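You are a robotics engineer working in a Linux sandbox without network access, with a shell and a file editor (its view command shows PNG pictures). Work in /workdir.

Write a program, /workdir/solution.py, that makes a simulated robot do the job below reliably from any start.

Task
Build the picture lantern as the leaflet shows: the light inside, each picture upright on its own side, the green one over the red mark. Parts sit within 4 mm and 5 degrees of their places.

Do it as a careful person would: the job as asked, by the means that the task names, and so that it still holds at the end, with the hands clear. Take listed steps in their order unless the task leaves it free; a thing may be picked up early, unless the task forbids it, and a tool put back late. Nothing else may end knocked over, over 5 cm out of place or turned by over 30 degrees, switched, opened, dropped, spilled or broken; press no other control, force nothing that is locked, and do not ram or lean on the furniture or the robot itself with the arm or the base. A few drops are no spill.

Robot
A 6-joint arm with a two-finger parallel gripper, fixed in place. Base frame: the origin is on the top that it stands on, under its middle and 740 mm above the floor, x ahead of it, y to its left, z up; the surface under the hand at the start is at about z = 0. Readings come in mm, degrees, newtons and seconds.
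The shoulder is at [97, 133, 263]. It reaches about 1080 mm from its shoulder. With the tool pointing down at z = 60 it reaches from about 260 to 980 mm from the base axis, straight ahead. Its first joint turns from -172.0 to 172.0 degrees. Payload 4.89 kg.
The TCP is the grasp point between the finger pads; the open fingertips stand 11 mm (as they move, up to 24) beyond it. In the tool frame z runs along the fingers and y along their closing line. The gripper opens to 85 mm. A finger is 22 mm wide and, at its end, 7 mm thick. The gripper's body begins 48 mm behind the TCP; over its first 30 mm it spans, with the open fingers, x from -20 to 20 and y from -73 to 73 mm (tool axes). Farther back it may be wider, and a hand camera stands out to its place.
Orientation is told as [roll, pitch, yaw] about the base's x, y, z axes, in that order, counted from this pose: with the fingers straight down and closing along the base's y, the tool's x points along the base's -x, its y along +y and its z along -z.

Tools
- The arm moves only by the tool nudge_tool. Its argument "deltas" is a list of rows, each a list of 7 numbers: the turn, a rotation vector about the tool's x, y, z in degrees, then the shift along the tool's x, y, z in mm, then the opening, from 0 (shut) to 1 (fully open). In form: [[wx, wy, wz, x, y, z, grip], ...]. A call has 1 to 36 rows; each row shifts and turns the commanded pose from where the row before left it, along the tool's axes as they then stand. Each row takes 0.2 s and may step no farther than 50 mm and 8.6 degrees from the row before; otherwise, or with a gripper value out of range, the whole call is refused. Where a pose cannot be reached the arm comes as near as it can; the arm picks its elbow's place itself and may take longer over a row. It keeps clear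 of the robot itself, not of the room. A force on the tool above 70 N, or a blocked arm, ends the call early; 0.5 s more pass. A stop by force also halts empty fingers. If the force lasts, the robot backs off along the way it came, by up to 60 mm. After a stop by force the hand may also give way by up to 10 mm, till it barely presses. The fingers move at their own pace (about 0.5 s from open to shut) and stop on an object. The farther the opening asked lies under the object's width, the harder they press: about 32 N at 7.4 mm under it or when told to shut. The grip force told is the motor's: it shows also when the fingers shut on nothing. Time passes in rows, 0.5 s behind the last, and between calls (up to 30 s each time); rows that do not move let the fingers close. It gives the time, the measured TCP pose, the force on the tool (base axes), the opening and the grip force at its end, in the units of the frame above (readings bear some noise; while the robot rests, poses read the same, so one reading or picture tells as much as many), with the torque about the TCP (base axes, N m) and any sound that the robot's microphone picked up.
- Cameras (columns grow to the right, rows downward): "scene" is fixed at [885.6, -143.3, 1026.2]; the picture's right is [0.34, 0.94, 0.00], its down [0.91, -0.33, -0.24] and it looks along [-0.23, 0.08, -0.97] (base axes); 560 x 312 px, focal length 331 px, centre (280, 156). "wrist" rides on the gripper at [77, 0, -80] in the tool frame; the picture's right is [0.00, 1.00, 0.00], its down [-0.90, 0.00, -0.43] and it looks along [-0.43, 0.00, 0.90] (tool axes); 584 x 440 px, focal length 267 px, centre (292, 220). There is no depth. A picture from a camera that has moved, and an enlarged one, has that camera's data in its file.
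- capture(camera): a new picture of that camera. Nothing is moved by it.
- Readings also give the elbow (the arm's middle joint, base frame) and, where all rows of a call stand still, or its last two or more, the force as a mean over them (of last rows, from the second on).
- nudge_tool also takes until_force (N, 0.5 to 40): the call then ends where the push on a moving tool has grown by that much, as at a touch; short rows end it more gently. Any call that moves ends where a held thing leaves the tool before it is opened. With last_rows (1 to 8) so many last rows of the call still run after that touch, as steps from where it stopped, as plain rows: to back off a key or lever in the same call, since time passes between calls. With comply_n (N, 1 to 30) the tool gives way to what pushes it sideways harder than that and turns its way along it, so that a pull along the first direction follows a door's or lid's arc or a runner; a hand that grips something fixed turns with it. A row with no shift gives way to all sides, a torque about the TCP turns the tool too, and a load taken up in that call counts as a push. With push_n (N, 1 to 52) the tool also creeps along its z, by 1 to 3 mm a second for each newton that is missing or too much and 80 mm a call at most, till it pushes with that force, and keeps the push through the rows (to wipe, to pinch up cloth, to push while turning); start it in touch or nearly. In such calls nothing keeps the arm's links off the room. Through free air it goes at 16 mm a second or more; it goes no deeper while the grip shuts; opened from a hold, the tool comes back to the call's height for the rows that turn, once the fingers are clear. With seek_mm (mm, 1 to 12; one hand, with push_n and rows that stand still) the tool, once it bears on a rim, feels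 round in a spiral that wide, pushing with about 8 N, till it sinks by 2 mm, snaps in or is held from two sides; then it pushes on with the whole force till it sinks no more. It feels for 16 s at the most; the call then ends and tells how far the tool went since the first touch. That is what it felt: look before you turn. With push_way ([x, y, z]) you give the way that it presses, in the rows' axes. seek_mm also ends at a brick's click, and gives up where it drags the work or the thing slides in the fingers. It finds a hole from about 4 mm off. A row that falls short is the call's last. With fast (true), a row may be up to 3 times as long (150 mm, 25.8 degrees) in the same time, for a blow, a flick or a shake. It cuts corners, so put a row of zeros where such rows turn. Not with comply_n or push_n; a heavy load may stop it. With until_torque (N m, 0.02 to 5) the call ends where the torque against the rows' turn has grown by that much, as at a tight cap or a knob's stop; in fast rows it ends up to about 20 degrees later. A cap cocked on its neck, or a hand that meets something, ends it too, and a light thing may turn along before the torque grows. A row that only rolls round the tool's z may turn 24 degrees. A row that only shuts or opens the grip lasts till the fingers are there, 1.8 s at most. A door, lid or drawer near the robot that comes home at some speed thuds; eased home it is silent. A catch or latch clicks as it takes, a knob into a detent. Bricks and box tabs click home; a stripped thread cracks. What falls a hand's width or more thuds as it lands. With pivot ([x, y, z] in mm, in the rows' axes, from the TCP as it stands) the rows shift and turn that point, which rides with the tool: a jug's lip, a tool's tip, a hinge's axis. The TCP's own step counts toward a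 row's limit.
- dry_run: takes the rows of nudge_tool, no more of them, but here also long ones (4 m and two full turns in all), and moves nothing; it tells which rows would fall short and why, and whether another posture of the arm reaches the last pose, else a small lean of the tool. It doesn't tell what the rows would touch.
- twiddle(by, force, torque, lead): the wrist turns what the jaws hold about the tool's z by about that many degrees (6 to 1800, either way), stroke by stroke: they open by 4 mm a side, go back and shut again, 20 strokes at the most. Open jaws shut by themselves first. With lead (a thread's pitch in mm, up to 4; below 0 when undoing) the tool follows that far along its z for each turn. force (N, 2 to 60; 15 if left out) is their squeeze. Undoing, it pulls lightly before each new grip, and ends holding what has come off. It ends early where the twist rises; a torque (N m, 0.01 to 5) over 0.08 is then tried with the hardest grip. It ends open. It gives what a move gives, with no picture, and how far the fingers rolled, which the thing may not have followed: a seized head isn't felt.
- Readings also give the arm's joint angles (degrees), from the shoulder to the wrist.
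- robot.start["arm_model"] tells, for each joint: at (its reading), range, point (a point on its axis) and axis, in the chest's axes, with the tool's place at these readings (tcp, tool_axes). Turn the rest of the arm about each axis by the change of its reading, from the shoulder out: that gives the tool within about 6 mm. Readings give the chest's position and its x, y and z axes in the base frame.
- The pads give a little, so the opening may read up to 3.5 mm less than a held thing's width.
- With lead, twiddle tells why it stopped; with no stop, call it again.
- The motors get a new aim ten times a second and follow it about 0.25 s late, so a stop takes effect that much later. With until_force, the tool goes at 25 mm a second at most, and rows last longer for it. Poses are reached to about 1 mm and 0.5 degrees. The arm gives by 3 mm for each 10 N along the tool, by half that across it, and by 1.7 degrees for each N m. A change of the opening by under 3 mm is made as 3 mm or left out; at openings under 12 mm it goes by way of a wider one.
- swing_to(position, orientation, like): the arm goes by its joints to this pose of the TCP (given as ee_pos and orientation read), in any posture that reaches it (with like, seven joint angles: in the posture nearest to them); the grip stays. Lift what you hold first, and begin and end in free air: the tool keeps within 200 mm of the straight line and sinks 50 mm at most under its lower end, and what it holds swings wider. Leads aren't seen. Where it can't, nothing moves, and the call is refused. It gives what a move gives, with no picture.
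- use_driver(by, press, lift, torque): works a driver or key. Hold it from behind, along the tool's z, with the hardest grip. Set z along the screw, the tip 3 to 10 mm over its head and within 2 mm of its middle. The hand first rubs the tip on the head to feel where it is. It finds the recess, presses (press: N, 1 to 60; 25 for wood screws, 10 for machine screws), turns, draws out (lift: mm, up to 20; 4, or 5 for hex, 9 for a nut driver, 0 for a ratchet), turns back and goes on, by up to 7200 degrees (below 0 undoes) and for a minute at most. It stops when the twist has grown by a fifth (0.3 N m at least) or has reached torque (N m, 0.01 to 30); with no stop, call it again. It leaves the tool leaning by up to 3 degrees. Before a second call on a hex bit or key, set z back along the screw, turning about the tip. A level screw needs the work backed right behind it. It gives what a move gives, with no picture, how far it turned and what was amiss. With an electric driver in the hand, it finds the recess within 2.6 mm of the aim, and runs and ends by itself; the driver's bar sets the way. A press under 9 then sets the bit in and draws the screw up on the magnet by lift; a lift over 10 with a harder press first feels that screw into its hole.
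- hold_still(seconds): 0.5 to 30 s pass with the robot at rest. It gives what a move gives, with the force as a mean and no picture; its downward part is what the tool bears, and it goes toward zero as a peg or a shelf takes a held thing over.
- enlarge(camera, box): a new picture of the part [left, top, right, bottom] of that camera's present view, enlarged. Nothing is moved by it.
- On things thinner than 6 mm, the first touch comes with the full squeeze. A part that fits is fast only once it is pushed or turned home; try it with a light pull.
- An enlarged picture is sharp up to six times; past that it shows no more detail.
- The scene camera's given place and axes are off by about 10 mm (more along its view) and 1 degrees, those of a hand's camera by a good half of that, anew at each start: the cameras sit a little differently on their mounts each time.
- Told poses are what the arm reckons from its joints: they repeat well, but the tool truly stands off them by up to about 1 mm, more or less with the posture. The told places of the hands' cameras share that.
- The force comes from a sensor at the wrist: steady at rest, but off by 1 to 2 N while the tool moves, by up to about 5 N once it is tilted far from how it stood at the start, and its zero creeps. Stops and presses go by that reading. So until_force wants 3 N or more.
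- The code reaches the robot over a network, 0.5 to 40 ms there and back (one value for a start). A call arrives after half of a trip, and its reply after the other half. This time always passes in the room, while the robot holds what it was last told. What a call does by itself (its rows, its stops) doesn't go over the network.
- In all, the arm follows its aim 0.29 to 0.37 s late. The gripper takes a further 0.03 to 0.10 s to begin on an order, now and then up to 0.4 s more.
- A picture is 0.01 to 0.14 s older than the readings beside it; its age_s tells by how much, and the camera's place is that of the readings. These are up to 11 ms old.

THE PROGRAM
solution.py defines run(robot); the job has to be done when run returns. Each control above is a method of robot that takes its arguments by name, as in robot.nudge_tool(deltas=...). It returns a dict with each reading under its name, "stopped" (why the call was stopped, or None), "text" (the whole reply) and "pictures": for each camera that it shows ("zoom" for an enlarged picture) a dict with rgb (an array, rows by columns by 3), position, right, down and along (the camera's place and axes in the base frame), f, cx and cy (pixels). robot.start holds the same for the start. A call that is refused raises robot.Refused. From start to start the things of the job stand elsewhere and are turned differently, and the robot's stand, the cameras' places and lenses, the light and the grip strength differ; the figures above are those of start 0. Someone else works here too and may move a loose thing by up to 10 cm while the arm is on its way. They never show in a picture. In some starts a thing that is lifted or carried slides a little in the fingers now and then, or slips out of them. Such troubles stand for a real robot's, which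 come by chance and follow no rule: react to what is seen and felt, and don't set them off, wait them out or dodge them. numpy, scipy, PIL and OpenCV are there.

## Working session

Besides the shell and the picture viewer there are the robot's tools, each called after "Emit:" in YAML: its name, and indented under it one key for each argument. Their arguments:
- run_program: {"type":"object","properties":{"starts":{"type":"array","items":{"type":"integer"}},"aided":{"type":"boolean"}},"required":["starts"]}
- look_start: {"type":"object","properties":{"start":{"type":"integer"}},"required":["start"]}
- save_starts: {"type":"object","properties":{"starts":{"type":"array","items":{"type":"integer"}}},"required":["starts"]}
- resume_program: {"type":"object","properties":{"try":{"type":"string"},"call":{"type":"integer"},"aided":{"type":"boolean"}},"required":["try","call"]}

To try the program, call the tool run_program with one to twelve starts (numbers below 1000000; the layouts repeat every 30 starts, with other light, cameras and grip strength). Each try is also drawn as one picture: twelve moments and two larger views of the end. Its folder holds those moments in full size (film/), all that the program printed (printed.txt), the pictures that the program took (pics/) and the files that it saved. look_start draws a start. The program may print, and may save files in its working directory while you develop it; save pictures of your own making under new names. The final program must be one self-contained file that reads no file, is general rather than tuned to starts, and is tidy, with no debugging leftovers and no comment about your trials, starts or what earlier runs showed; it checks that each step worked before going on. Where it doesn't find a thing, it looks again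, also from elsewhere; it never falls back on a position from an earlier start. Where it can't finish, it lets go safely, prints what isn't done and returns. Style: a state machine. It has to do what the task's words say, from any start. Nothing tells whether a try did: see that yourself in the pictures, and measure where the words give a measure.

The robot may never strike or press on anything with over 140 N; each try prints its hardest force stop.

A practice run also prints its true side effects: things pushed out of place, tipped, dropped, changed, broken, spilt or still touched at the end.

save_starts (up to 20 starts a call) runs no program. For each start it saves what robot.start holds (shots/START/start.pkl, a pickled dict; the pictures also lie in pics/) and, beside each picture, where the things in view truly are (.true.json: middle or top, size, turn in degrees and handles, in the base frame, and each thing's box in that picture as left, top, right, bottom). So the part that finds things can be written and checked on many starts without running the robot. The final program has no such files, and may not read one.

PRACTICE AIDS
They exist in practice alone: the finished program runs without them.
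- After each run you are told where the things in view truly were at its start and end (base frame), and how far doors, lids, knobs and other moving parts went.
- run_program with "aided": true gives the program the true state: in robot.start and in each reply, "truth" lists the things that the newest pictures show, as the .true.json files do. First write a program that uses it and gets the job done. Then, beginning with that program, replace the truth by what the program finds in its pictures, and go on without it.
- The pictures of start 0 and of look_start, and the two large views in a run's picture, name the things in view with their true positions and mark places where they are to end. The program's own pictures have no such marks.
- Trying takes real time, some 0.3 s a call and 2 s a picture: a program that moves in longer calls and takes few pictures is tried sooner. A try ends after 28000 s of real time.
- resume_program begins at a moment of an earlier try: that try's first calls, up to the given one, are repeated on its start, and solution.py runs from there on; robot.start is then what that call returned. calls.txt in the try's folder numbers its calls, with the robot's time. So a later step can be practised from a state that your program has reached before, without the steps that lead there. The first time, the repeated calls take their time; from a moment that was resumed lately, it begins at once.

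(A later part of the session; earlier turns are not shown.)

Emit:
run_program:
  starts: [140,141,142,143,144,145,146,147,148,149,160]
  aided: false

```text
start 140: the program ran to its end; ended at 497 s after 282 calls; force stops 0; side effects: none; picture: runs/032_start140/film.png
truly, at the start (base frame, mm): lantern base middle [549.0, -57.0, 17.0], turned 50.0 degrees; puck light middle [692.0, -130.0, 13.0], turned 85.0 degrees; lantern roof middle [296.0, -269.0, 34.0], turned 41.0 degrees; grooved post middle [643.0, 120.0, 64.0], turned 45.0 degrees; picture panel middle [774.0, 218.0, 49.0], turned 45.0 degrees; grooved post middle [684.0, 161.0, 64.0], turned 45.0 degrees; picture panel middle [839.0, 153.0, 49.0], turned 45.0 degrees; grooved post middle [707.0, 57.0, 64.0], turned 45.0 degrees; picture panel middle [741.0, 250.0, 49.0], turned 45.0 degrees; grooved post middle [748.0, 98.0, 64.0], turned 45.0 degrees; picture panel middle [805.0, 187.0, 49.0], turned 45.0 degrees; label printer middle [109.0, 566.0, 195.0], turned -135.0 degrees; leaflet middle [356.0, 153.0, 133.0], turned 43.0 degrees; ink pad middle [367.0, 707.0, 128.0], turned -135.0 degrees; rubber stamp middle [474.0, 799.0, 159.0], turned -135.0 degrees
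truly, at the end (base frame, mm): lantern base middle [549.0, -57.0, 17.0], turned 50.0 degrees; lantern roof middle [548.0, -57.0, 148.0], turned 50.0 degrees; picture panel middle [515.0, -27.0, 71.0], turned -130.0 degrees; grooved post middle [485.0, -62.0, 66.0], turned -130.0 degrees; grooved post middle [543.0, 7.0, 66.0], turned 140.0 degrees; leaflet middle [349.0, 160.0, 133.0], turned 42.0 degrees; label printer middle [109.0, 566.0, 195.0], turned -135.0 degrees
The lantern is built.
calls 282 pictures 55 real s 549

start 141: the program ran to its end; ended at 470 s after 282 calls; force stops 0; side effects: none; picture: runs/032_start141/film.png
truly, at the start (base frame, mm): lantern base middle [606.0, 6.0, 17.0], turned 60.0 degrees; puck light middle [501.0, -107.0, 13.0], turned 105.0 degrees; lantern roof middle [308.0, -266.0, 34.0], turned 48.0 degrees; grooved post middle [700.0, 180.0, 64.0], turned 42.0 degrees; picture panel middle [834.0, 271.0, 49.0], turned 42.0 degrees; grooved post middle [742.0, 219.0, 64.0], turned 42.0 degrees; picture panel middle [896.0, 203.0, 49.0], turned 42.0 degrees; grooved post middle [760.0, 113.0, 64.0], turned 42.0 degrees; picture panel middle [803.0, 305.0, 49.0], turned 42.0 degrees; grooved post middle [803.0, 152.0, 64.0], turned 42.0 degrees; picture panel middle [864.0, 239.0, 49.0], turned 42.0 degrees; leaflet middle [372.0, 163.0, 133.0], turned 38.0 degrees; lantern panel tray middle [800.0, 211.0, 11.0], turned 42.0 degrees
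truly, at the end (base frame, mm): lantern base middle [606.0, 6.0, 17.0], turned 60.0 degrees; lantern roof middle [607.0, 6.0, 148.0], turned 60.0 degrees; grooved post middle [623.0, -55.0, 66.0], turned -30.0 degrees; picture panel middle [567.0, 28.0, 71.0], turned -120.0 degrees; grooved post middle [668.0, 23.0, 66.0], turned -30.0 degrees; grooved post middle [545.0, -10.0, 66.0], turned -120.0 degrees; grooved post middle [589.0, 68.0, 66.0], turned 60.0 degrees; picture panel middle [645.0, -16.0, 71.0], turned 60.0 degrees; leaflet middle [366.0, 172.0, 133.0], turned 37.0 degrees
The lantern is built.
calls 282 pictures 54 real s 505

start 142: the program ran to its end; ended at 487 s after 284 calls; force stops 0; side effects: none; picture: runs/032_start142/film.png
truly, at the start (base frame, mm): lantern base middle [517.0, -71.0, 17.0], turned 38.0 degrees; puck light middle [420.0, -254.0, 17.0], turned -34.0 degrees; lantern roof middle [296.0, -318.0, 34.0], turned 58.0 degrees; grooved post middle [651.0, 135.0, 64.0], turned 43.0 degrees; picture panel middle [784.0, 228.0, 49.0], turned 43.0 degrees; grooved post middle [693.0, 174.0, 64.0], turned 43.0 degrees; picture panel middle [847.0, 160.0, 49.0], turned 43.0 degrees; grooved post middle [712.0, 69.0, 64.0], turned 43.0 degrees; picture panel middle [753.0, 261.0, 49.0], turned 43.0 degrees; grooved post middle [755.0, 108.0, 64.0], turned 43.0 degrees; picture panel middle [814.0, 196.0, 49.0], turned 43.0 degrees; leaflet middle [371.0, 171.0, 133.0], turned 33.0 degrees; lantern panel tray middle [751.0, 167.0, 11.0], turned 43.0 degrees
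truly, at the end (base frame, mm): lantern base middle [517.0, -71.0, 17.0], turned 38.0 degrees; lantern roof middle [517.0, -71.0, 148.0], turned 38.0 degrees; picture panel middle [489.0, -35.0, 71.0], turned -142.0 degrees; grooved post middle [454.0, -63.0, 66.0], turned -142.0 degrees; grooved post middle [524.0, -7.0, 66.0], turned 128.0 degrees; leaflet middle [365.0, 182.0, 133.0], turned 33.0 degrees
The lantern is built.
calls 284 pictures 55 real s 530

start 143: the program ran to its end; ended at 556 s after 325 calls; force stops 0; side effects: none; picture: runs/032_start143/film.png
truly, at the start (base frame, mm): lantern base middle [570.0, 168.0, 17.0], turned 63.0 degrees; puck light middle [407.0, 146.0, 13.0], turned -154.0 degrees; lantern roof middle [385.0, -48.0, 34.0], turned 58.0 degrees; grooved post middle [649.0, 340.0, 64.0], turned 42.0 degrees; picture panel middle [783.0, 431.0, 49.0], turned 42.0 degrees; grooved post middle [692.0, 379.0, 64.0], turned 42.0 degrees; picture panel middle [845.0, 363.0, 49.0], turned 42.0 degrees; grooved post middle [709.0, 274.0, 64.0], turned 42.0 degrees; picture panel middle [752.0, 465.0, 49.0], turned 42.0 degrees; grooved post middle [752.0, 313.0, 64.0], turned 42.0 degrees; picture panel middle [813.0, 399.0, 49.0], turned 42.0 degrees; leaflet middle [319.0, 336.0, 133.0], turned 34.0 degrees; lantern panel tray middle [749.0, 371.0, 11.0], turned 42.0 degrees
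truly, at the end (base frame, mm): lantern base middle [570.0, 168.0, 17.0], turned 63.0 degrees; lantern roof middle [570.0, 168.0, 148.0], turned 63.0 degrees; grooved post middle [590.0, 108.0, 66.0], turned -27.0 degrees; picture panel middle [531.0, 189.0, 71.0], turned -117.0 degrees; grooved post middle [631.0, 188.0, 66.0], turned -27.0 degrees; grooved post middle [510.0, 149.0, 66.0], turned -117.0 degrees; grooved post middle [551.0, 229.0, 66.0], turned 63.0 degrees; picture panel middle [611.0, 147.0, 71.0], turned 63.0 degrees; leaflet middle [317.0, 339.0, 133.0], turned 34.0 degrees
GRASP (light): it is not between the fingers
SEAT (light): it stopped 6 mm over its seat
SEAT (light): it stopped 4 mm over its seat
The lantern is built.
calls 325 pictures 64 real s 590

start 144: the program ran to its end; ended at 627 s after 351 calls; force stops 0; side effects: none; picture: runs/032_start144/film.png
truly, at the start (base frame, mm): lantern base middle [518.0, 2.0, 17.0], turned 51.0 degrees; puck light middle [635.0, -111.0, 13.0], turned -150.0 degrees; lantern roof middle [279.0, -247.0, 34.0], turned 24.0 degrees; grooved post middle [608.0, 156.0, 64.0], turned 45.0 degrees; picture panel middle [738.0, 253.0, 49.0], turned 45.0 degrees; grooved post middle [649.0, 197.0, 64.0], turned 45.0 degrees; picture panel middle [803.0, 188.0, 49.0], turned 45.0 degrees; grooved post middle [672.0, 92.0, 64.0], turned 45.0 degrees; picture panel middle [706.0, 286.0, 49.0], turned 45.0 degrees; grooved post middle [713.0, 133.0, 64.0], turned 45.0 degrees; picture panel middle [769.0, 222.0, 49.0], turned 45.0 degrees; lantern panel tray middle [707.0, 191.0, 11.0], turned 45.0 degrees; leaflet middle [327.0, 216.0, 133.0], turned 40.0 degrees
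truly, at the end (base frame, mm): lantern base middle [518.0, 2.0, 17.0], turned 51.0 degrees; lantern roof middle [517.0, 2.0, 148.0], turned 51.0 degrees; grooved post middle [525.0, -61.0, 66.0], turned -39.0 degrees; picture panel middle [483.0, 32.0, 71.0], turned -129.0 degrees; grooved post middle [581.0, 9.0, 66.0], turned -39.0 degrees; grooved post middle [454.0, -5.0, 66.0], turned -128.0 degrees; grooved post middle [511.0, 66.0, 66.0], turned 141.0 degrees; picture panel middle [553.0, -26.0, 71.0], turned 51.0 degrees; leaflet middle [325.0, 219.0, 133.0], turned 39.0 degrees
CARRY (post 3): a move ended early (stopped in row 6: the held thing left the tool; the commanded pose is now the measured one)
CARRY (green picture): a move ended early (stopped in row 5: the held thing left the tool; the commanded pose is now the measured one)
The lantern is built.
calls 351 pictures 71 real s 665

start 145: the program ran to its end; ended at 462 s after 281 calls; force stops 0; side effects: none; picture: runs/032_start145/film.png
truly, at the start (base frame, mm): lantern base middle [558.0, 60.0, 17.0], turned 18.0 degrees; puck light middle [515.0, -95.0, 13.0], turned -159.0 degrees; lantern roof middle [309.0, -224.0, 34.0], turned 44.0 degrees; grooved post middle [643.0, 191.0, 64.0], turned 45.0 degrees; picture panel middle [774.0, 289.0, 49.0], turned 45.0 degrees; grooved post middle [684.0, 232.0, 64.0], turned 45.0 degrees; picture panel middle [839.0, 224.0, 49.0], turned 45.0 degrees; grooved post middle [707.0, 127.0, 64.0], turned 45.0 degrees; picture panel middle [741.0, 321.0, 49.0], turned 45.0 degrees; grooved post middle [748.0, 168.0, 64.0], turned 45.0 degrees; picture panel middle [805.0, 258.0, 49.0], turned 45.0 degrees; label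 printer lid middle [137.0, 613.0, 279.0], turned to -0.0 degrees (shut 0.0, open 92.0); label printer middle [109.0, 636.0, 195.0], turned -135.0 degrees; leaflet middle [371.0, 225.0, 133.0], turned 48.0 degrees; ink pad middle [367.0, 778.0, 128.0], turned -135.0 degrees
truly, at the end (base frame, mm): lantern base middle [558.0, 60.0, 17.0], turned 18.0 degrees; lantern roof middle [559.0, 60.0, 148.0], turned 108.0 degrees; grooved post middle [529.0, 4.0, 66.0], turned -72.0 degrees; picture panel middle [544.0, 102.0, 71.0], turned -162.0 degrees; grooved post middle [615.0, 31.0, 66.0], turned 18.0 degrees; picture panel middle [516.0, 46.0, 71.0], turned -72.0 degrees; grooved post middle [502.0, 89.0, 66.0], turned 108.0 degrees; picture panel middle [601.0, 74.0, 71.0], turned 108.0 degrees; grooved post middle [587.0, 117.0, 66.0], turned 18.0 degrees; leaflet middle [371.0, 227.0, 133.0], turned 48.0 degrees; label printer lid middle [137.0, 613.0, 279.0], turned to -0.0 degrees (shut 0.0, open 92.0); label printer middle [109.0, 636.0, 195.0], turned -135.0 degrees
truly, parts that move: label printer lid turns from 0 (shut) to 92 (open) degrees: -0 at the start, -0 to -0 on the way, -0 at the end
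The lantern is built.
calls 281 pictures 54 real s 515

start 146: the program ran to its end; ended at 463 s after 279 calls; force stops 0; side effects: none; picture: runs/032_start146/film.png
truly, at the start (base frame, mm): lantern base middle [561.0, 151.0, 17.0], turned 35.0 degrees; puck light middle [496.0, 0.0, 13.0], turned -66.0 degrees; lantern roof middle [338.0, -134.0, 34.0], turned 38.0 degrees; grooved post middle [684.0, 312.0, 64.0], turned 41.0 degrees; picture panel middle [821.0, 399.0, 49.0], turned 41.0 degrees; grooved post middle [728.0, 349.0, 64.0], turned 41.0 degrees; picture panel middle [881.0, 329.0, 49.0], turned 41.0 degrees; grooved post middle [743.0, 243.0, 64.0], turned 41.0 degrees; picture panel middle [791.0, 434.0, 49.0], turned 41.0 degrees; grooved post middle [787.0, 281.0, 64.0], turned 41.0 degrees; picture panel middle [850.0, 365.0, 49.0], turned 41.0 degrees; lantern roof tray middle [373.0, -106.0, 5.0], turned 38.0 degrees
truly, at the end (base frame, mm): lantern base middle [561.0, 151.0, 17.0], turned 35.0 degrees; lantern roof middle [562.0, 150.0, 148.0], turned 125.0 degrees; picture panel middle [535.0, 187.0, 71.0], turned -145.0 degrees; grooved post middle [498.0, 162.0, 66.0], turned 125.0 degrees; grooved post middle [572.0, 213.0, 66.0], turned 35.0 degrees; leaflet middle [371.0, 328.0, 133.0], turned 42.0 degrees
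The lantern is built.
calls 279 pictures 54 real s 508

start 147: the program ran to its end; ended at 705 s after 417 calls; force stops 0; side effects: none; picture: runs/032_start147/film.png
truly, at the start (base frame, mm): lantern base middle [589.0, 15.0, 17.0], turned 66.0 degrees; puck light middle [666.0, -171.0, 13.0], turned -74.0 degrees; lantern roof middle [397.0, -156.0, 34.0], turned 133.0 degrees; grooved post middle [687.0, 163.0, 64.0], turned 43.0 degrees; picture panel middle [820.0, 257.0, 49.0], turned 43.0 degrees; grooved post middle [729.0, 203.0, 64.0], turned 43.0 degrees; picture panel middle [883.0, 190.0, 49.0], turned 43.0 degrees; grooved post middle [749.0, 98.0, 64.0], turned 43.0 degrees; picture panel middle [788.0, 290.0, 49.0], turned 43.0 degrees; grooved post middle [791.0, 138.0, 64.0], turned 43.0 degrees; picture panel middle [850.0, 225.0, 49.0], turned 43.0 degrees; leaflet middle [381.0, 177.0, 133.0], turned 43.0 degrees; lantern panel tray middle [787.0, 196.0, 11.0], turned 43.0 degrees
truly, at the end (base frame, mm): lantern base middle [589.0, 15.0, 17.0], turned 66.0 degrees; lantern roof middle [589.0, 14.0, 148.0], turned 156.0 degrees; grooved post middle [612.0, -45.0, 66.0], turned -23.0 degrees; picture panel middle [548.0, 33.0, 71.0], turned 66.0 degrees; grooved post middle [648.0, 38.0, 66.0], turned -24.0 degrees; grooved post middle [529.0, -8.0, 66.0], turned -114.0 degrees; grooved post middle [565.0, 74.0, 66.0], turned 66.0 degrees; picture panel middle [630.0, -2.0, 71.0], turned 67.0 degrees; leaflet middle [370.0, 188.0, 133.0], turned 42.0 degrees
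GRASP (post 3): the tray came up with it
CARRY (blue picture): a move ended early (stopped in row 13: the held thing left the tool; the commanded pose is now the measured one)
CARRY (blue picture): a move ended early (stopped in row 34: the held thing left the tool; the commanded pose is now the measured one)
LAY_DOWN (blue picture): a move ended early (stopped in row 8: the held thing left the tool; the commanded pose is now the measured one)
GRASP (orange picture): the tray came up with it
The lantern is built.
calls 417 pictures 83 real s 725

start 148: the program ran to its end; ended at 481 s after 282 calls; force stops 0; side effects: none; picture: runs/032_start148/film.png
truly, at the start (base frame, mm): lantern base middle [613.0, -46.0, 17.0], turned 33.0 degrees; puck light middle [445.0, -28.0, 13.0], turned 146.0 degrees; lantern roof middle [340.0, -249.0, 34.0], turned 44.0 degrees; grooved post middle [698.0, 178.0, 64.0], turned 44.0 degrees; picture panel middle [831.0, 273.0, 49.0], turned 44.0 degrees; grooved post middle [740.0, 218.0, 64.0], turned 44.0 degrees; picture panel middle [894.0, 206.0, 49.0], turned 44.0 degrees; grooved post middle [760.0, 113.0, 64.0], turned 44.0 degrees; picture panel middle [799.0, 306.0, 49.0], turned 44.0 degrees; grooved post middle [802.0, 153.0, 64.0], turned 44.0 degrees; picture panel middle [861.0, 241.0, 49.0], turned 44.0 degrees; leaflet middle [398.0, 167.0, 133.0], turned 44.0 degrees; lantern roof tray middle [372.0, -217.0, 5.0], turned 44.0 degrees
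truly, at the end (base frame, mm): lantern base middle [613.0, -46.0, 17.0], turned 33.0 degrees; lantern roof middle [613.0, -47.0, 148.0], turned 32.0 degrees; grooved post middle [599.0, -109.0, 66.0], turned -57.0 degrees; picture panel middle [588.0, -9.0, 71.0], turned -147.0 degrees; grooved post middle [675.0, -60.0, 66.0], turned -57.0 degrees; grooved post middle [551.0, -33.0, 66.0], turned -148.0 degrees; grooved post middle [626.0, 16.0, 66.0], turned 32.0 degrees; picture panel middle [637.0, -85.0, 71.0], turned 33.0 degrees; leaflet middle [390.0, 174.0, 133.0], turned 44.0 degrees
The lantern is built.
calls 282 pictures 54 real s 520

start 149: the program ran to its end; ended at 525 s after 310 calls; force stops 0; side effects: none; picture: runs/032_start149/film.png
truly, at the start (base frame, mm): lantern base middle [499.0, 89.0, 17.0], turned 55.0 degrees; puck light middle [424.0, -53.0, 13.0], turned -151.0 degrees; lantern roof middle [286.0, -250.0, 34.0], turned -115.0 degrees; grooved post middle [627.0, 236.0, 64.0], turned 52.0 degrees; picture panel middle [744.0, 348.0, 49.0], turned 52.0 degrees; grooved post middle [662.0, 281.0, 64.0], turned 52.0 degrees; picture panel middle [817.0, 292.0, 49.0], turned 52.0 degrees; grooved post middle [698.0, 180.0, 64.0], turned 52.0 degrees; picture panel middle [708.0, 377.0, 49.0], turned 52.0 degrees; grooved post middle [733.0, 226.0, 64.0], turned 52.0 degrees; picture panel middle [779.0, 321.0, 49.0], turned 52.0 degrees; leaflet middle [292.0, 256.0, 133.0], turned 50.0 degrees; lantern panel tray middle [721.0, 283.0, 11.0], turned 52.0 degrees
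truly, at the end (base frame, mm): lantern base middle [499.0, 89.0, 17.0], turned 55.0 degrees; lantern roof middle [500.0, 88.0, 148.0], turned -35.0 degrees; grooved post middle [510.0, 26.0, 66.0], turned -35.0 degrees; picture panel middle [463.0, 115.0, 71.0], turned -125.0 degrees; grooved post middle [562.0, 99.0, 66.0], turned -35.0 degrees; grooved post middle [437.0, 78.0, 66.0], turned -125.0 degrees; grooved post middle [489.0, 151.0, 66.0], turned 55.0 degrees; picture panel middle [536.0, 62.0, 71.0], turned 55.0 degrees; leaflet middle [292.0, 257.0, 133.0], turned 49.0 degrees
CARRY (roof): a move ended early (stopped in row 7: the held thing left the tool; the commanded pose is now the measured one)
The lantern is built.
calls 310 pictures 61 real s 558

start 160: the program ran to its end; ended at 494 s after 291 calls; force stops 0; side effects: none; picture: runs/032_start160/film.png
truly, at the start (base frame, mm): lantern base middle [700.0, 55.0, 17.0], turned 48.0 degrees; puck light middle [734.0, -92.0, 13.0], turned 179.0 degrees; lantern roof middle [407.0, -192.0, 34.0], turned 39.0 degrees; grooved post middle [749.0, 226.0, 64.0], turned 45.0 degrees; picture panel middle [880.0, 324.0, 49.0], turned 45.0 degrees; grooved post middle [790.0, 267.0, 64.0], turned 45.0 degrees; picture panel middle [945.0, 259.0, 49.0], turned 45.0 degrees; grooved post middle [813.0, 163.0, 64.0], turned 45.0 degrees; picture panel middle [847.0, 357.0, 49.0], turned 45.0 degrees; grooved post middle [854.0, 204.0, 64.0], turned 45.0 degrees; picture panel middle [911.0, 293.0, 49.0], turned 45.0 degrees; leaflet middle [435.0, 231.0, 133.0], turned 47.0 degrees; lantern roof tray middle [442.0, -164.0, 5.0], turned 39.0 degrees; lantern panel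 tray middle [848.0, 262.0, 11.0], turned 45.0 degrees
truly, at the end (base frame, mm): lantern base middle [700.0, 55.0, 17.0], turned 48.0 degrees; lantern roof middle [701.0, 55.0, 148.0], turned 48.0 degrees; grooved post middle [704.0, -9.0, 66.0], turned -42.0 degrees; picture panel middle [667.0, 85.0, 71.0], turned -132.0 degrees; grooved post middle [764.0, 58.0, 66.0], turned -42.0 degrees; grooved post middle [637.0, 51.0, 66.0], turned -132.0 degrees; picture panel middle [731.0, 87.0, 71.0], turned 138.0 degrees; grooved post middle [697.0, 118.0, 66.0], turned 48.0 degrees; label printer lid middle [243.0, 648.0, 279.0], turned to -0.0 degrees (shut 0.0, open 92.0); leaflet middle [430.0, 235.0, 133.0], turned 47.0 degrees; label printer middle [216.0, 672.0, 195.0], turned -135.0 degrees
truly, parts that move: label printer lid turns from 0 (shut) to 92 (open) degrees: -0 at the start, -0 to -0 on the way, -0 at the end
The lantern is built.
calls 291 pictures 57 real s 539
```

```bash
cd /workdir && ls && ls runs | tail -15 && wc -l src/*.py && cat dev/build.sh
```

```text
__pycache__
dev
pics
runs
shots
solution.py
src
start0
031_start136
031_start137
031_start138
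031_start139
032_start140
032_start141
032_start142
032_start143
032_start144
032_start145
032_start146
032_start147
032_start148
032_start149
032_start160
  145 src/a_head.py
  225 src/b_arm.py
  412 src/c_vision.py
  242 src/d_things.py
  164 src/e_plan.py
  610 src/f_task.py
 1798 total
#!/bin/sh
cd /workdir
if [ "$1" = final ]; then cat src/*.py > solution.py; else cat src/*.py dev/hooks.py $1 > solution.py; fi
python3 -m py_compile solution.py && wc -l solution.py
```

```bash
cd /workdir && cat src/a_head.py src/b_arm.py
```

```text
"""Builds the picture lantern: light, four posts, four pictures, roof.

Lengths are in mm and angles in degrees. Poses are 4 x 4 matrices.
"""
import copy
import itertools
from collections import Counter
from dataclasses import dataclass, replace
from enum import Enum, auto

import cv2
import numpy as np
from scipy.ndimage import gaussian_filter1d, maximum_filter1d
from scipy.optimize import linear_sum_assignment
from scipy.spatial.transform import Rotation

X, Y, Z = np.eye(3)
FINGERS_DOWN = np.diag([-1.0, 1.0, -1.0, 1.0])
FULL_OPENING = 85.0


class Trouble(Exception):
    """A step did not work out."""


# ---------------------------------------------------------------- geometry

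def pose(at=(0, 0, 0), yaw=0.0, pitch=0.0, roll=0.0):
    result = np.eye(4)
    result[:3, :3] = Rotation.from_euler('ZYX', [yaw, pitch, roll], degrees=True).as_matrix()
    result[:3, 3] = at
    return result


def hand_pose(at, yaw, pitch=0.0, roll=0.0):
    return pose(at, yaw, pitch, roll) @ FINGERS_DOWN


def screw(values):
    """The pose made of a shift and a rotation vector."""
    result = np.eye(4)
    result[:3, :3] = cv2.Rodrigues(np.radians(np.asarray(values[3:6], float)))[0]
    result[:3, 3] = values[:3]
    return result


def screws(values):
    """A stack of poses, from rows of a shift and a rotation vector."""
    result = np.tile(np.eye(4), (len(values), 1, 1))
    result[:, :3, :3] = Rotation.from_rotvec(values[:, 3:], degrees=True).as_matrix()
    result[:, :3, 3] = values[:, :3]
    return result


def unscrew(frame):
    return np.r_[frame[:3, 3], Rotation.from_matrix(frame[:3, :3]).as_rotvec(degrees=True)]


def inverse(frame):
    return np.linalg.inv(frame)


def carry(frame, points):
    return np.asarray(points) @ frame[:3, :3].T + frame[:3, 3]


def carry_each(frames, points):
    return points @ frames[:, :3, :3].swapaxes(1, 2) + frames[:, None, :3, 3]


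def shifted(frame, by):
    result = frame.copy()
    result[:3, 3] += by
    return result


def lifted(frame, height):
    return shifted(frame, Z * (height - frame[2, 3]))


def place_of(frame):
    return frame[:3, 3].copy()


def yaw_of(frame):
    return np.degrees(np.arctan2(frame[1, 0], frame[0, 0]))


def tilt_of(frame):
    return np.degrees(np.arccos(np.clip(frame[2, 2], -1, 1)))


def heading(angle):
    return np.array([np.cos(np.radians(angle)), np.sin(np.radians(angle)), 0.0])


def bearing(vector):
    return np.degrees(np.arctan2(vector[1], vector[0]))


def nearest(angle, to, period=360.0):
    return to + (angle - to + period / 2) % period - period / 2


def at_height(point, height):
    return np.array([point[0], point[1], height], float)


def upright(frame, height=0.0):
    return pose(at_height(place_of(frame), height), yaw_of(frame))


def length(vector):
    return float(np.linalg.norm(vector))


def unit(vector):
    return vector / length(vector)


def grid(*axes):
    return np.stack(np.meshgrid(*axes, indexing='ij'), -1).reshape(-1, len(axes)).astype(float)


def span(reach, step):
    count = int(np.ceil(reach / step))
    return np.arange(-count, count + 1) * float(step)


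def block(half_x, half_y, low, high):
    return grid((-half_x, half_x), (-half_y, half_y), (low, high))


def gap(boxes, others, most=20.0):
    """How far apart two sets of boxes are at least, up to most; each box is given by its corners as in block."""
    apart = np.maximum(boxes.min(1)[:, None] - others.max(1), others.min(1) - boxes.max(1)[:, None]).max(2)
    pairs = [side[index] for side, index in zip((boxes, others), np.nonzero(apart < most))]
    edges = [side[:, (4, 2, 1)] - side[:, :1] for side in pairs]
    axes = np.hstack(edges + [np.cross(edges[0][:, :, None], edges[1][:, None]).reshape(-1, 9, 3)])
    sizes = np.linalg.norm(axes, axis=2)
    first, second = (side @ axes.swapaxes(1, 2) for side in pairs)
    along = np.maximum(first.min(1) - second.max(1), second.min(1) - first.max(1)) / np.maximum(sizes, 1e-3)
    return np.where(sizes > 1e-3, along, -np.inf).max(1).min(initial=most)


# --------------------------------------------------------------------- arm

def fingertip_reach(opening):
    """How far the fingertips, which swing on links, stand beyond the TCP."""
    return float(np.sqrt(57.0 ** 2 - (opening / 2 - 5.9) ** 2) - 32.7)


def hand_solids(opening, margin=0.0):
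    """Convex pieces that cover the gripper in a picture, in the tool frame."""
    inner, tip = opening / 2 - margin, fingertip_reach(opening) + margin
    solids = [block(38, 45, -100, -62 + margin)]
    for side in (-1, 1):
        pad = grid((-12, 12), (inner, opening / 2 + 9 + margin), (tip, tip - 40))
        links = np.vstack([grid((-14, 14), (inner + 5, opening / 2 + 21 + margin), (tip - 18,)),
                           grid((-20, 20), (inner + 2, opening / 2 + 33 + margin), (tip - 44,)),
                           grid((-20, 20), (5, 75), (-65,))])
        solids += [pad * (1, side, 1), links * (1, side, 1)]
    return solids


def hand_boxes(opening):
    """Boxes that hold the gripper and its camera, in the tool frame."""
    half, tip = opening / 2, fingertip_reach(opening)
    finger = [grid((-11, 11), (half, half + 8), (-48, tip)), grid((-14, 14), (half + 5, half + 20), (-48, tip - 18)),
              grid((-20, 20), (0, half + 32), (-48, min(tip - 42, -24)))]
    body = [block(20, 73, -78, -48), block(45, 73, -200, -78), grid((0, 100), (-30, 30), (-130, -60))]
    return np.array(finger + [box * (1, -1, 1) for box in finger] + body)


class Arm:
    """Moves the tool to poses in the base frame and keeps the newest readings."""

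    ROW_TIME = 0.2
    ROWS_PER_CALL = 36
    TURN_PER_ROW = 7.5
    MOST_TWIST = 165.0
    TOOL_LENGTH = 242.0
    WRIST_OFFSET = 100.0
    UPPER_ARM, FOREARM = 425.0, 392.0
    STRETCH = 808.0  # of both, with the elbow still a little bent

    def __init__(self, robot):
        self.robot = robot
        points = np.array(robot.start['arm_model']['point'], float)
        axes = np.array(robot.start['arm_model']['axis'], float)
        self.shoulder = points[0] + robot.start['chest position']
        self.sideways = (points[-1] - points[0]) @ axes[1]
        self.outboard = (points[1] - points[0]) @ axes[1]
        self.zero = np.zeros(3)
        self.take(robot.start)
        self.aim = self.pose.copy()
        self.asked_opening = FULL_OPENING

    def take(self, reply):
        roll, pitch, yaw = reply['orientation']
        self.pose = hand_pose(self.zero + reply['ee_pos'], yaw, pitch, roll)
        self.joints = reply['joint angles']
        self.opening = reply['opening']
        self.force = np.array(reply['force'], float)
        self.text = reply['text']
        self.stopped = reply['stopped']

    def shift_zero(self, by):
        self.zero, self.pose, self.aim = self.zero + by, shifted(self.pose, by), shifted(self.aim, by)

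    @property
    def place(self):
        return place_of(self.pose)

    @property
    def frame(self):
        return self.pose

    def swing(self, tool):
        """The first joint's angle with the tool at this pose."""
        wrist = carry(tool, -self.TOOL_LENGTH * Z) - self.shoulder
        return bearing(wrist) - np.degrees(np.arcsin(min(1.0, self.sideways / length(wrist[:2]))))

    def angles(self, tool):
        """Yaw, pitch and roll; the yaw is counted so that the wrist stays within its range."""
        angles = Rotation.from_matrix((tool @ FINGERS_DOWN)[:3, :3]).as_euler('ZYX', degrees=True)
        angles[0] = nearest(angles[0], self.swing(tool))
        return angles

    def wrist(self, tool):
        """The frame at the tool's root, with x towards the forearm's end and y along the elbow's axis."""
        across = heading(self.swing(tool) + 90)
        back = unit(np.cross(across, tool[:3, 2]))
        frame = pose(carry(tool, -self.TOOL_LENGTH * Z))
        frame[:3, :3] = np.column_stack([back, across, np.cross(back, across)])
        return frame

    def twist(self, tool):
        """How far the last joint is turned from the middle of its range."""
        return np.degrees(np.arccos(np.clip(self.wrist(tool)[:3, 0] @ tool[:3, 0], -1, 1)))

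    def extension(self, tool):
        """How far ahead of the shoulder, and how far over it, the forearm ends."""
        end = carry(self.wrist(tool), (self.WRIST_OFFSET, -self.sideways, 0)) - self.shoulder
        return length(end[:2]), end[2]

    def overreach(self, tool):
        """How much too far from the shoulder the pose is."""
        ahead, over = self.extension(tool)
        return ahead - np.sqrt(self.STRETCH ** 2 - over ** 2)

    def drawn_in(self, tool, leeway=0.0):
        """The pose, moved towards the shoulder as far as it takes to reach it."""
        return shifted(tool, -heading(self.swing(tool)) * max(0, self.overreach(tool) - leeway))

    def boxes(self, tool, opening):
        """Boxes that hold the hand and the wrist."""
        joints = [block(55, 55, -55, 55), grid((45, 155), (-self.sideways - 50, 55), (-55, 55))]
        return np.vstack([carry(tool, hand_boxes(opening)), carry(self.wrist(tool), joints)])

    def upper_arm(self, tool):
        """Boxes that hold the upper arm."""
        ahead, over = self.extension(tool)
        reach = np.hypot(ahead, over)
        bend = np.arccos(min(1, (self.UPPER_ARM ** 2 + reach ** 2 - self.FOREARM ** 2) / (2 * self.UPPER_ARM * reach)))
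        frame = pose(self.shoulder, self.swing(tool), -np.degrees(np.arctan2(over, ahead) + bend))
        boxes = [grid((0, self.UPPER_ARM), (-wide, wide), (-high, high)) for wide, high in ((25, 50), (50, 25))]
        return carry(frame @ pose(self.outboard * Y), boxes)

    def path(self, start, goal, speed):
        first, last = self.angles(start), self.angles(goal)
        way = place_of(goal) - place_of(start)
        turn = max(length(last - first), length(unscrew(inverse(start) @ goal)[3:]))
        count = max(1, int(np.ceil(max(length(way) / (speed * self.ROW_TIME), turn / self.TURN_PER_ROW))))
        weights = np.ones(count)
        if count > 1 and speed > 60:
            weights = np.r_[0.5, np.ones(count - 1), 0.5]
        leeway = max(0, self.overreach(start), self.overreach(goal)) + 1
        return [self.drawn_in(hand_pose(place_of(start) + share * way, *(first + share * (last - first))), leeway)
                for share in np.cumsum(weights) / weights.sum()]

    def rows(self, poses):
        steps = [unscrew(inverse(before) @ after) for before, after in zip([self.aim] + poses, poses)]
        return [[float(v) for v in (*step[3:], *step[:3], self.asked_opening / FULL_OPENING)] for step in steps]

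    def send(self, poses, **options):
        """Runs one call through these poses; tells whether it ran to its end."""
        start = self.aim
        self.take(self.robot.nudge_tool(deltas=self.rows(poses), **options))
        miss = unscrew(inverse(poses[-1]) @ self.pose)
        if self.stopped and "on the row's line" in self.stopped:
            way = place_of(poses[-1]) - place_of(start)
            self.aim = shifted(start, way * ((self.place - place_of(start)) @ way) / max(way @ way, 1e-9))
        elif self.stopped or 'out of reach' in self.text or length(miss[:3]) > 12 or length(miss[3:]) > 3:
            self.aim = self.pose.copy()
        else:
            free = length(self.force) < 3.5
            self.aim = poses[-1] @ screw(miss * (0.15 if free else 0.0))
            return True
        return False

    def reaches(self, *goals):
        """Whether the arm can go by way of these poses."""
        if max(map(self.twist, goals)) > self.MOST_TWIST:
            return False
        poses = []
        for start, goal in zip((self.aim,) + goals, goals):
            poses += self.path(start, goal, 500)[::-6][::-1]
        try:
            return 'every row is in reach' in self.robot.dry_run(deltas=self.rows(poses))['text']
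        except self.robot.Refused:
            return False

    def move(self, *goals, speed=180.0):
        """Goes through free air by way of these poses, and comes to rest."""
        poses = []
        for start, goal in zip((self.aim,) + goals, goals):
            poses += self.path(start, goal, speed)
        poses.append(goals[-1])
        for first in range(0, len(poses), self.ROWS_PER_CALL):
            if not self.send(poses[first:first + self.ROWS_PER_CALL]):
                raise Trouble('a move ended early (%s)' % (self.stopped or 'out of reach'))

    def route(self, goal, height):
        """The way up to a clear height, across, and down to the goal."""
        if length((place_of(goal) - self.place)[:2]) < 25 and length(self.angles(goal) - self.angles(self.aim)) < 15:
            return [goal]
        return [self.drawn_in(lifted(end, height)) for end in (self.aim, goal) if end[2, 3] < height - 1] + [goal]

    def travel(self, goal, height, speed=180.0):
        self.move(*self.route(goal, height), speed=speed)

    def right_wrist(self, height):
        """Swings a wrist that is turned over, at this height, into the posture that all ways are planned for."""
        if self.joints[5] < 0:
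            swing = float(self.swing(self.pose))
            self.take(self.robot.swing_to(position=at_height(self.place, height).tolist(), orientation=[0, 0, swing],
                                          like=[swing, 0, 0, 90, 90, 90, 0]))
            self.aim = self.pose.copy()

    def shift(self, by, speed=100.0):
        self.move(shifted(self.aim, by), speed=speed)

    def rise(self, height, speed=150.0):
        if self.aim[2, 3] < height - 1:
            self.move(self.drawn_in(lifted(self.aim, height)), speed=speed)

    def feel(self, by, force, speed=20.0):
        """Goes straight on until it meets this force; tells whether it met it."""
        poses = self.path(self.aim, shifted(self.aim, by), speed)
        for first in range(0, len(poses), self.ROWS_PER_CALL):
            if not self.send(poses[first:first + self.ROWS_PER_CALL], until_force=force):
                if self.stopped and 'as much as was asked' in self.stopped:
                    return True
                raise Trouble('a move ended early (%s)' % (self.stopped or 'out of reach'))
        return False

    def steer(self, goal, force, speed=20.0, point=(0, 0, 0)):
        """Feels its way towards the goal, without turning, so that a point of the tool gets to its place there."""
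        return self.feel(carry(goal, point) - carry(self.pose, point), force, speed)

    def weigh(self):
        self.take(self.robot.hold_still(seconds=0.5))
        return -self.force[2]

    def set_opening(self, opening):
        self.asked_opening = float(np.clip(opening, 0, FULL_OPENING))
        self.send([self.aim])
```

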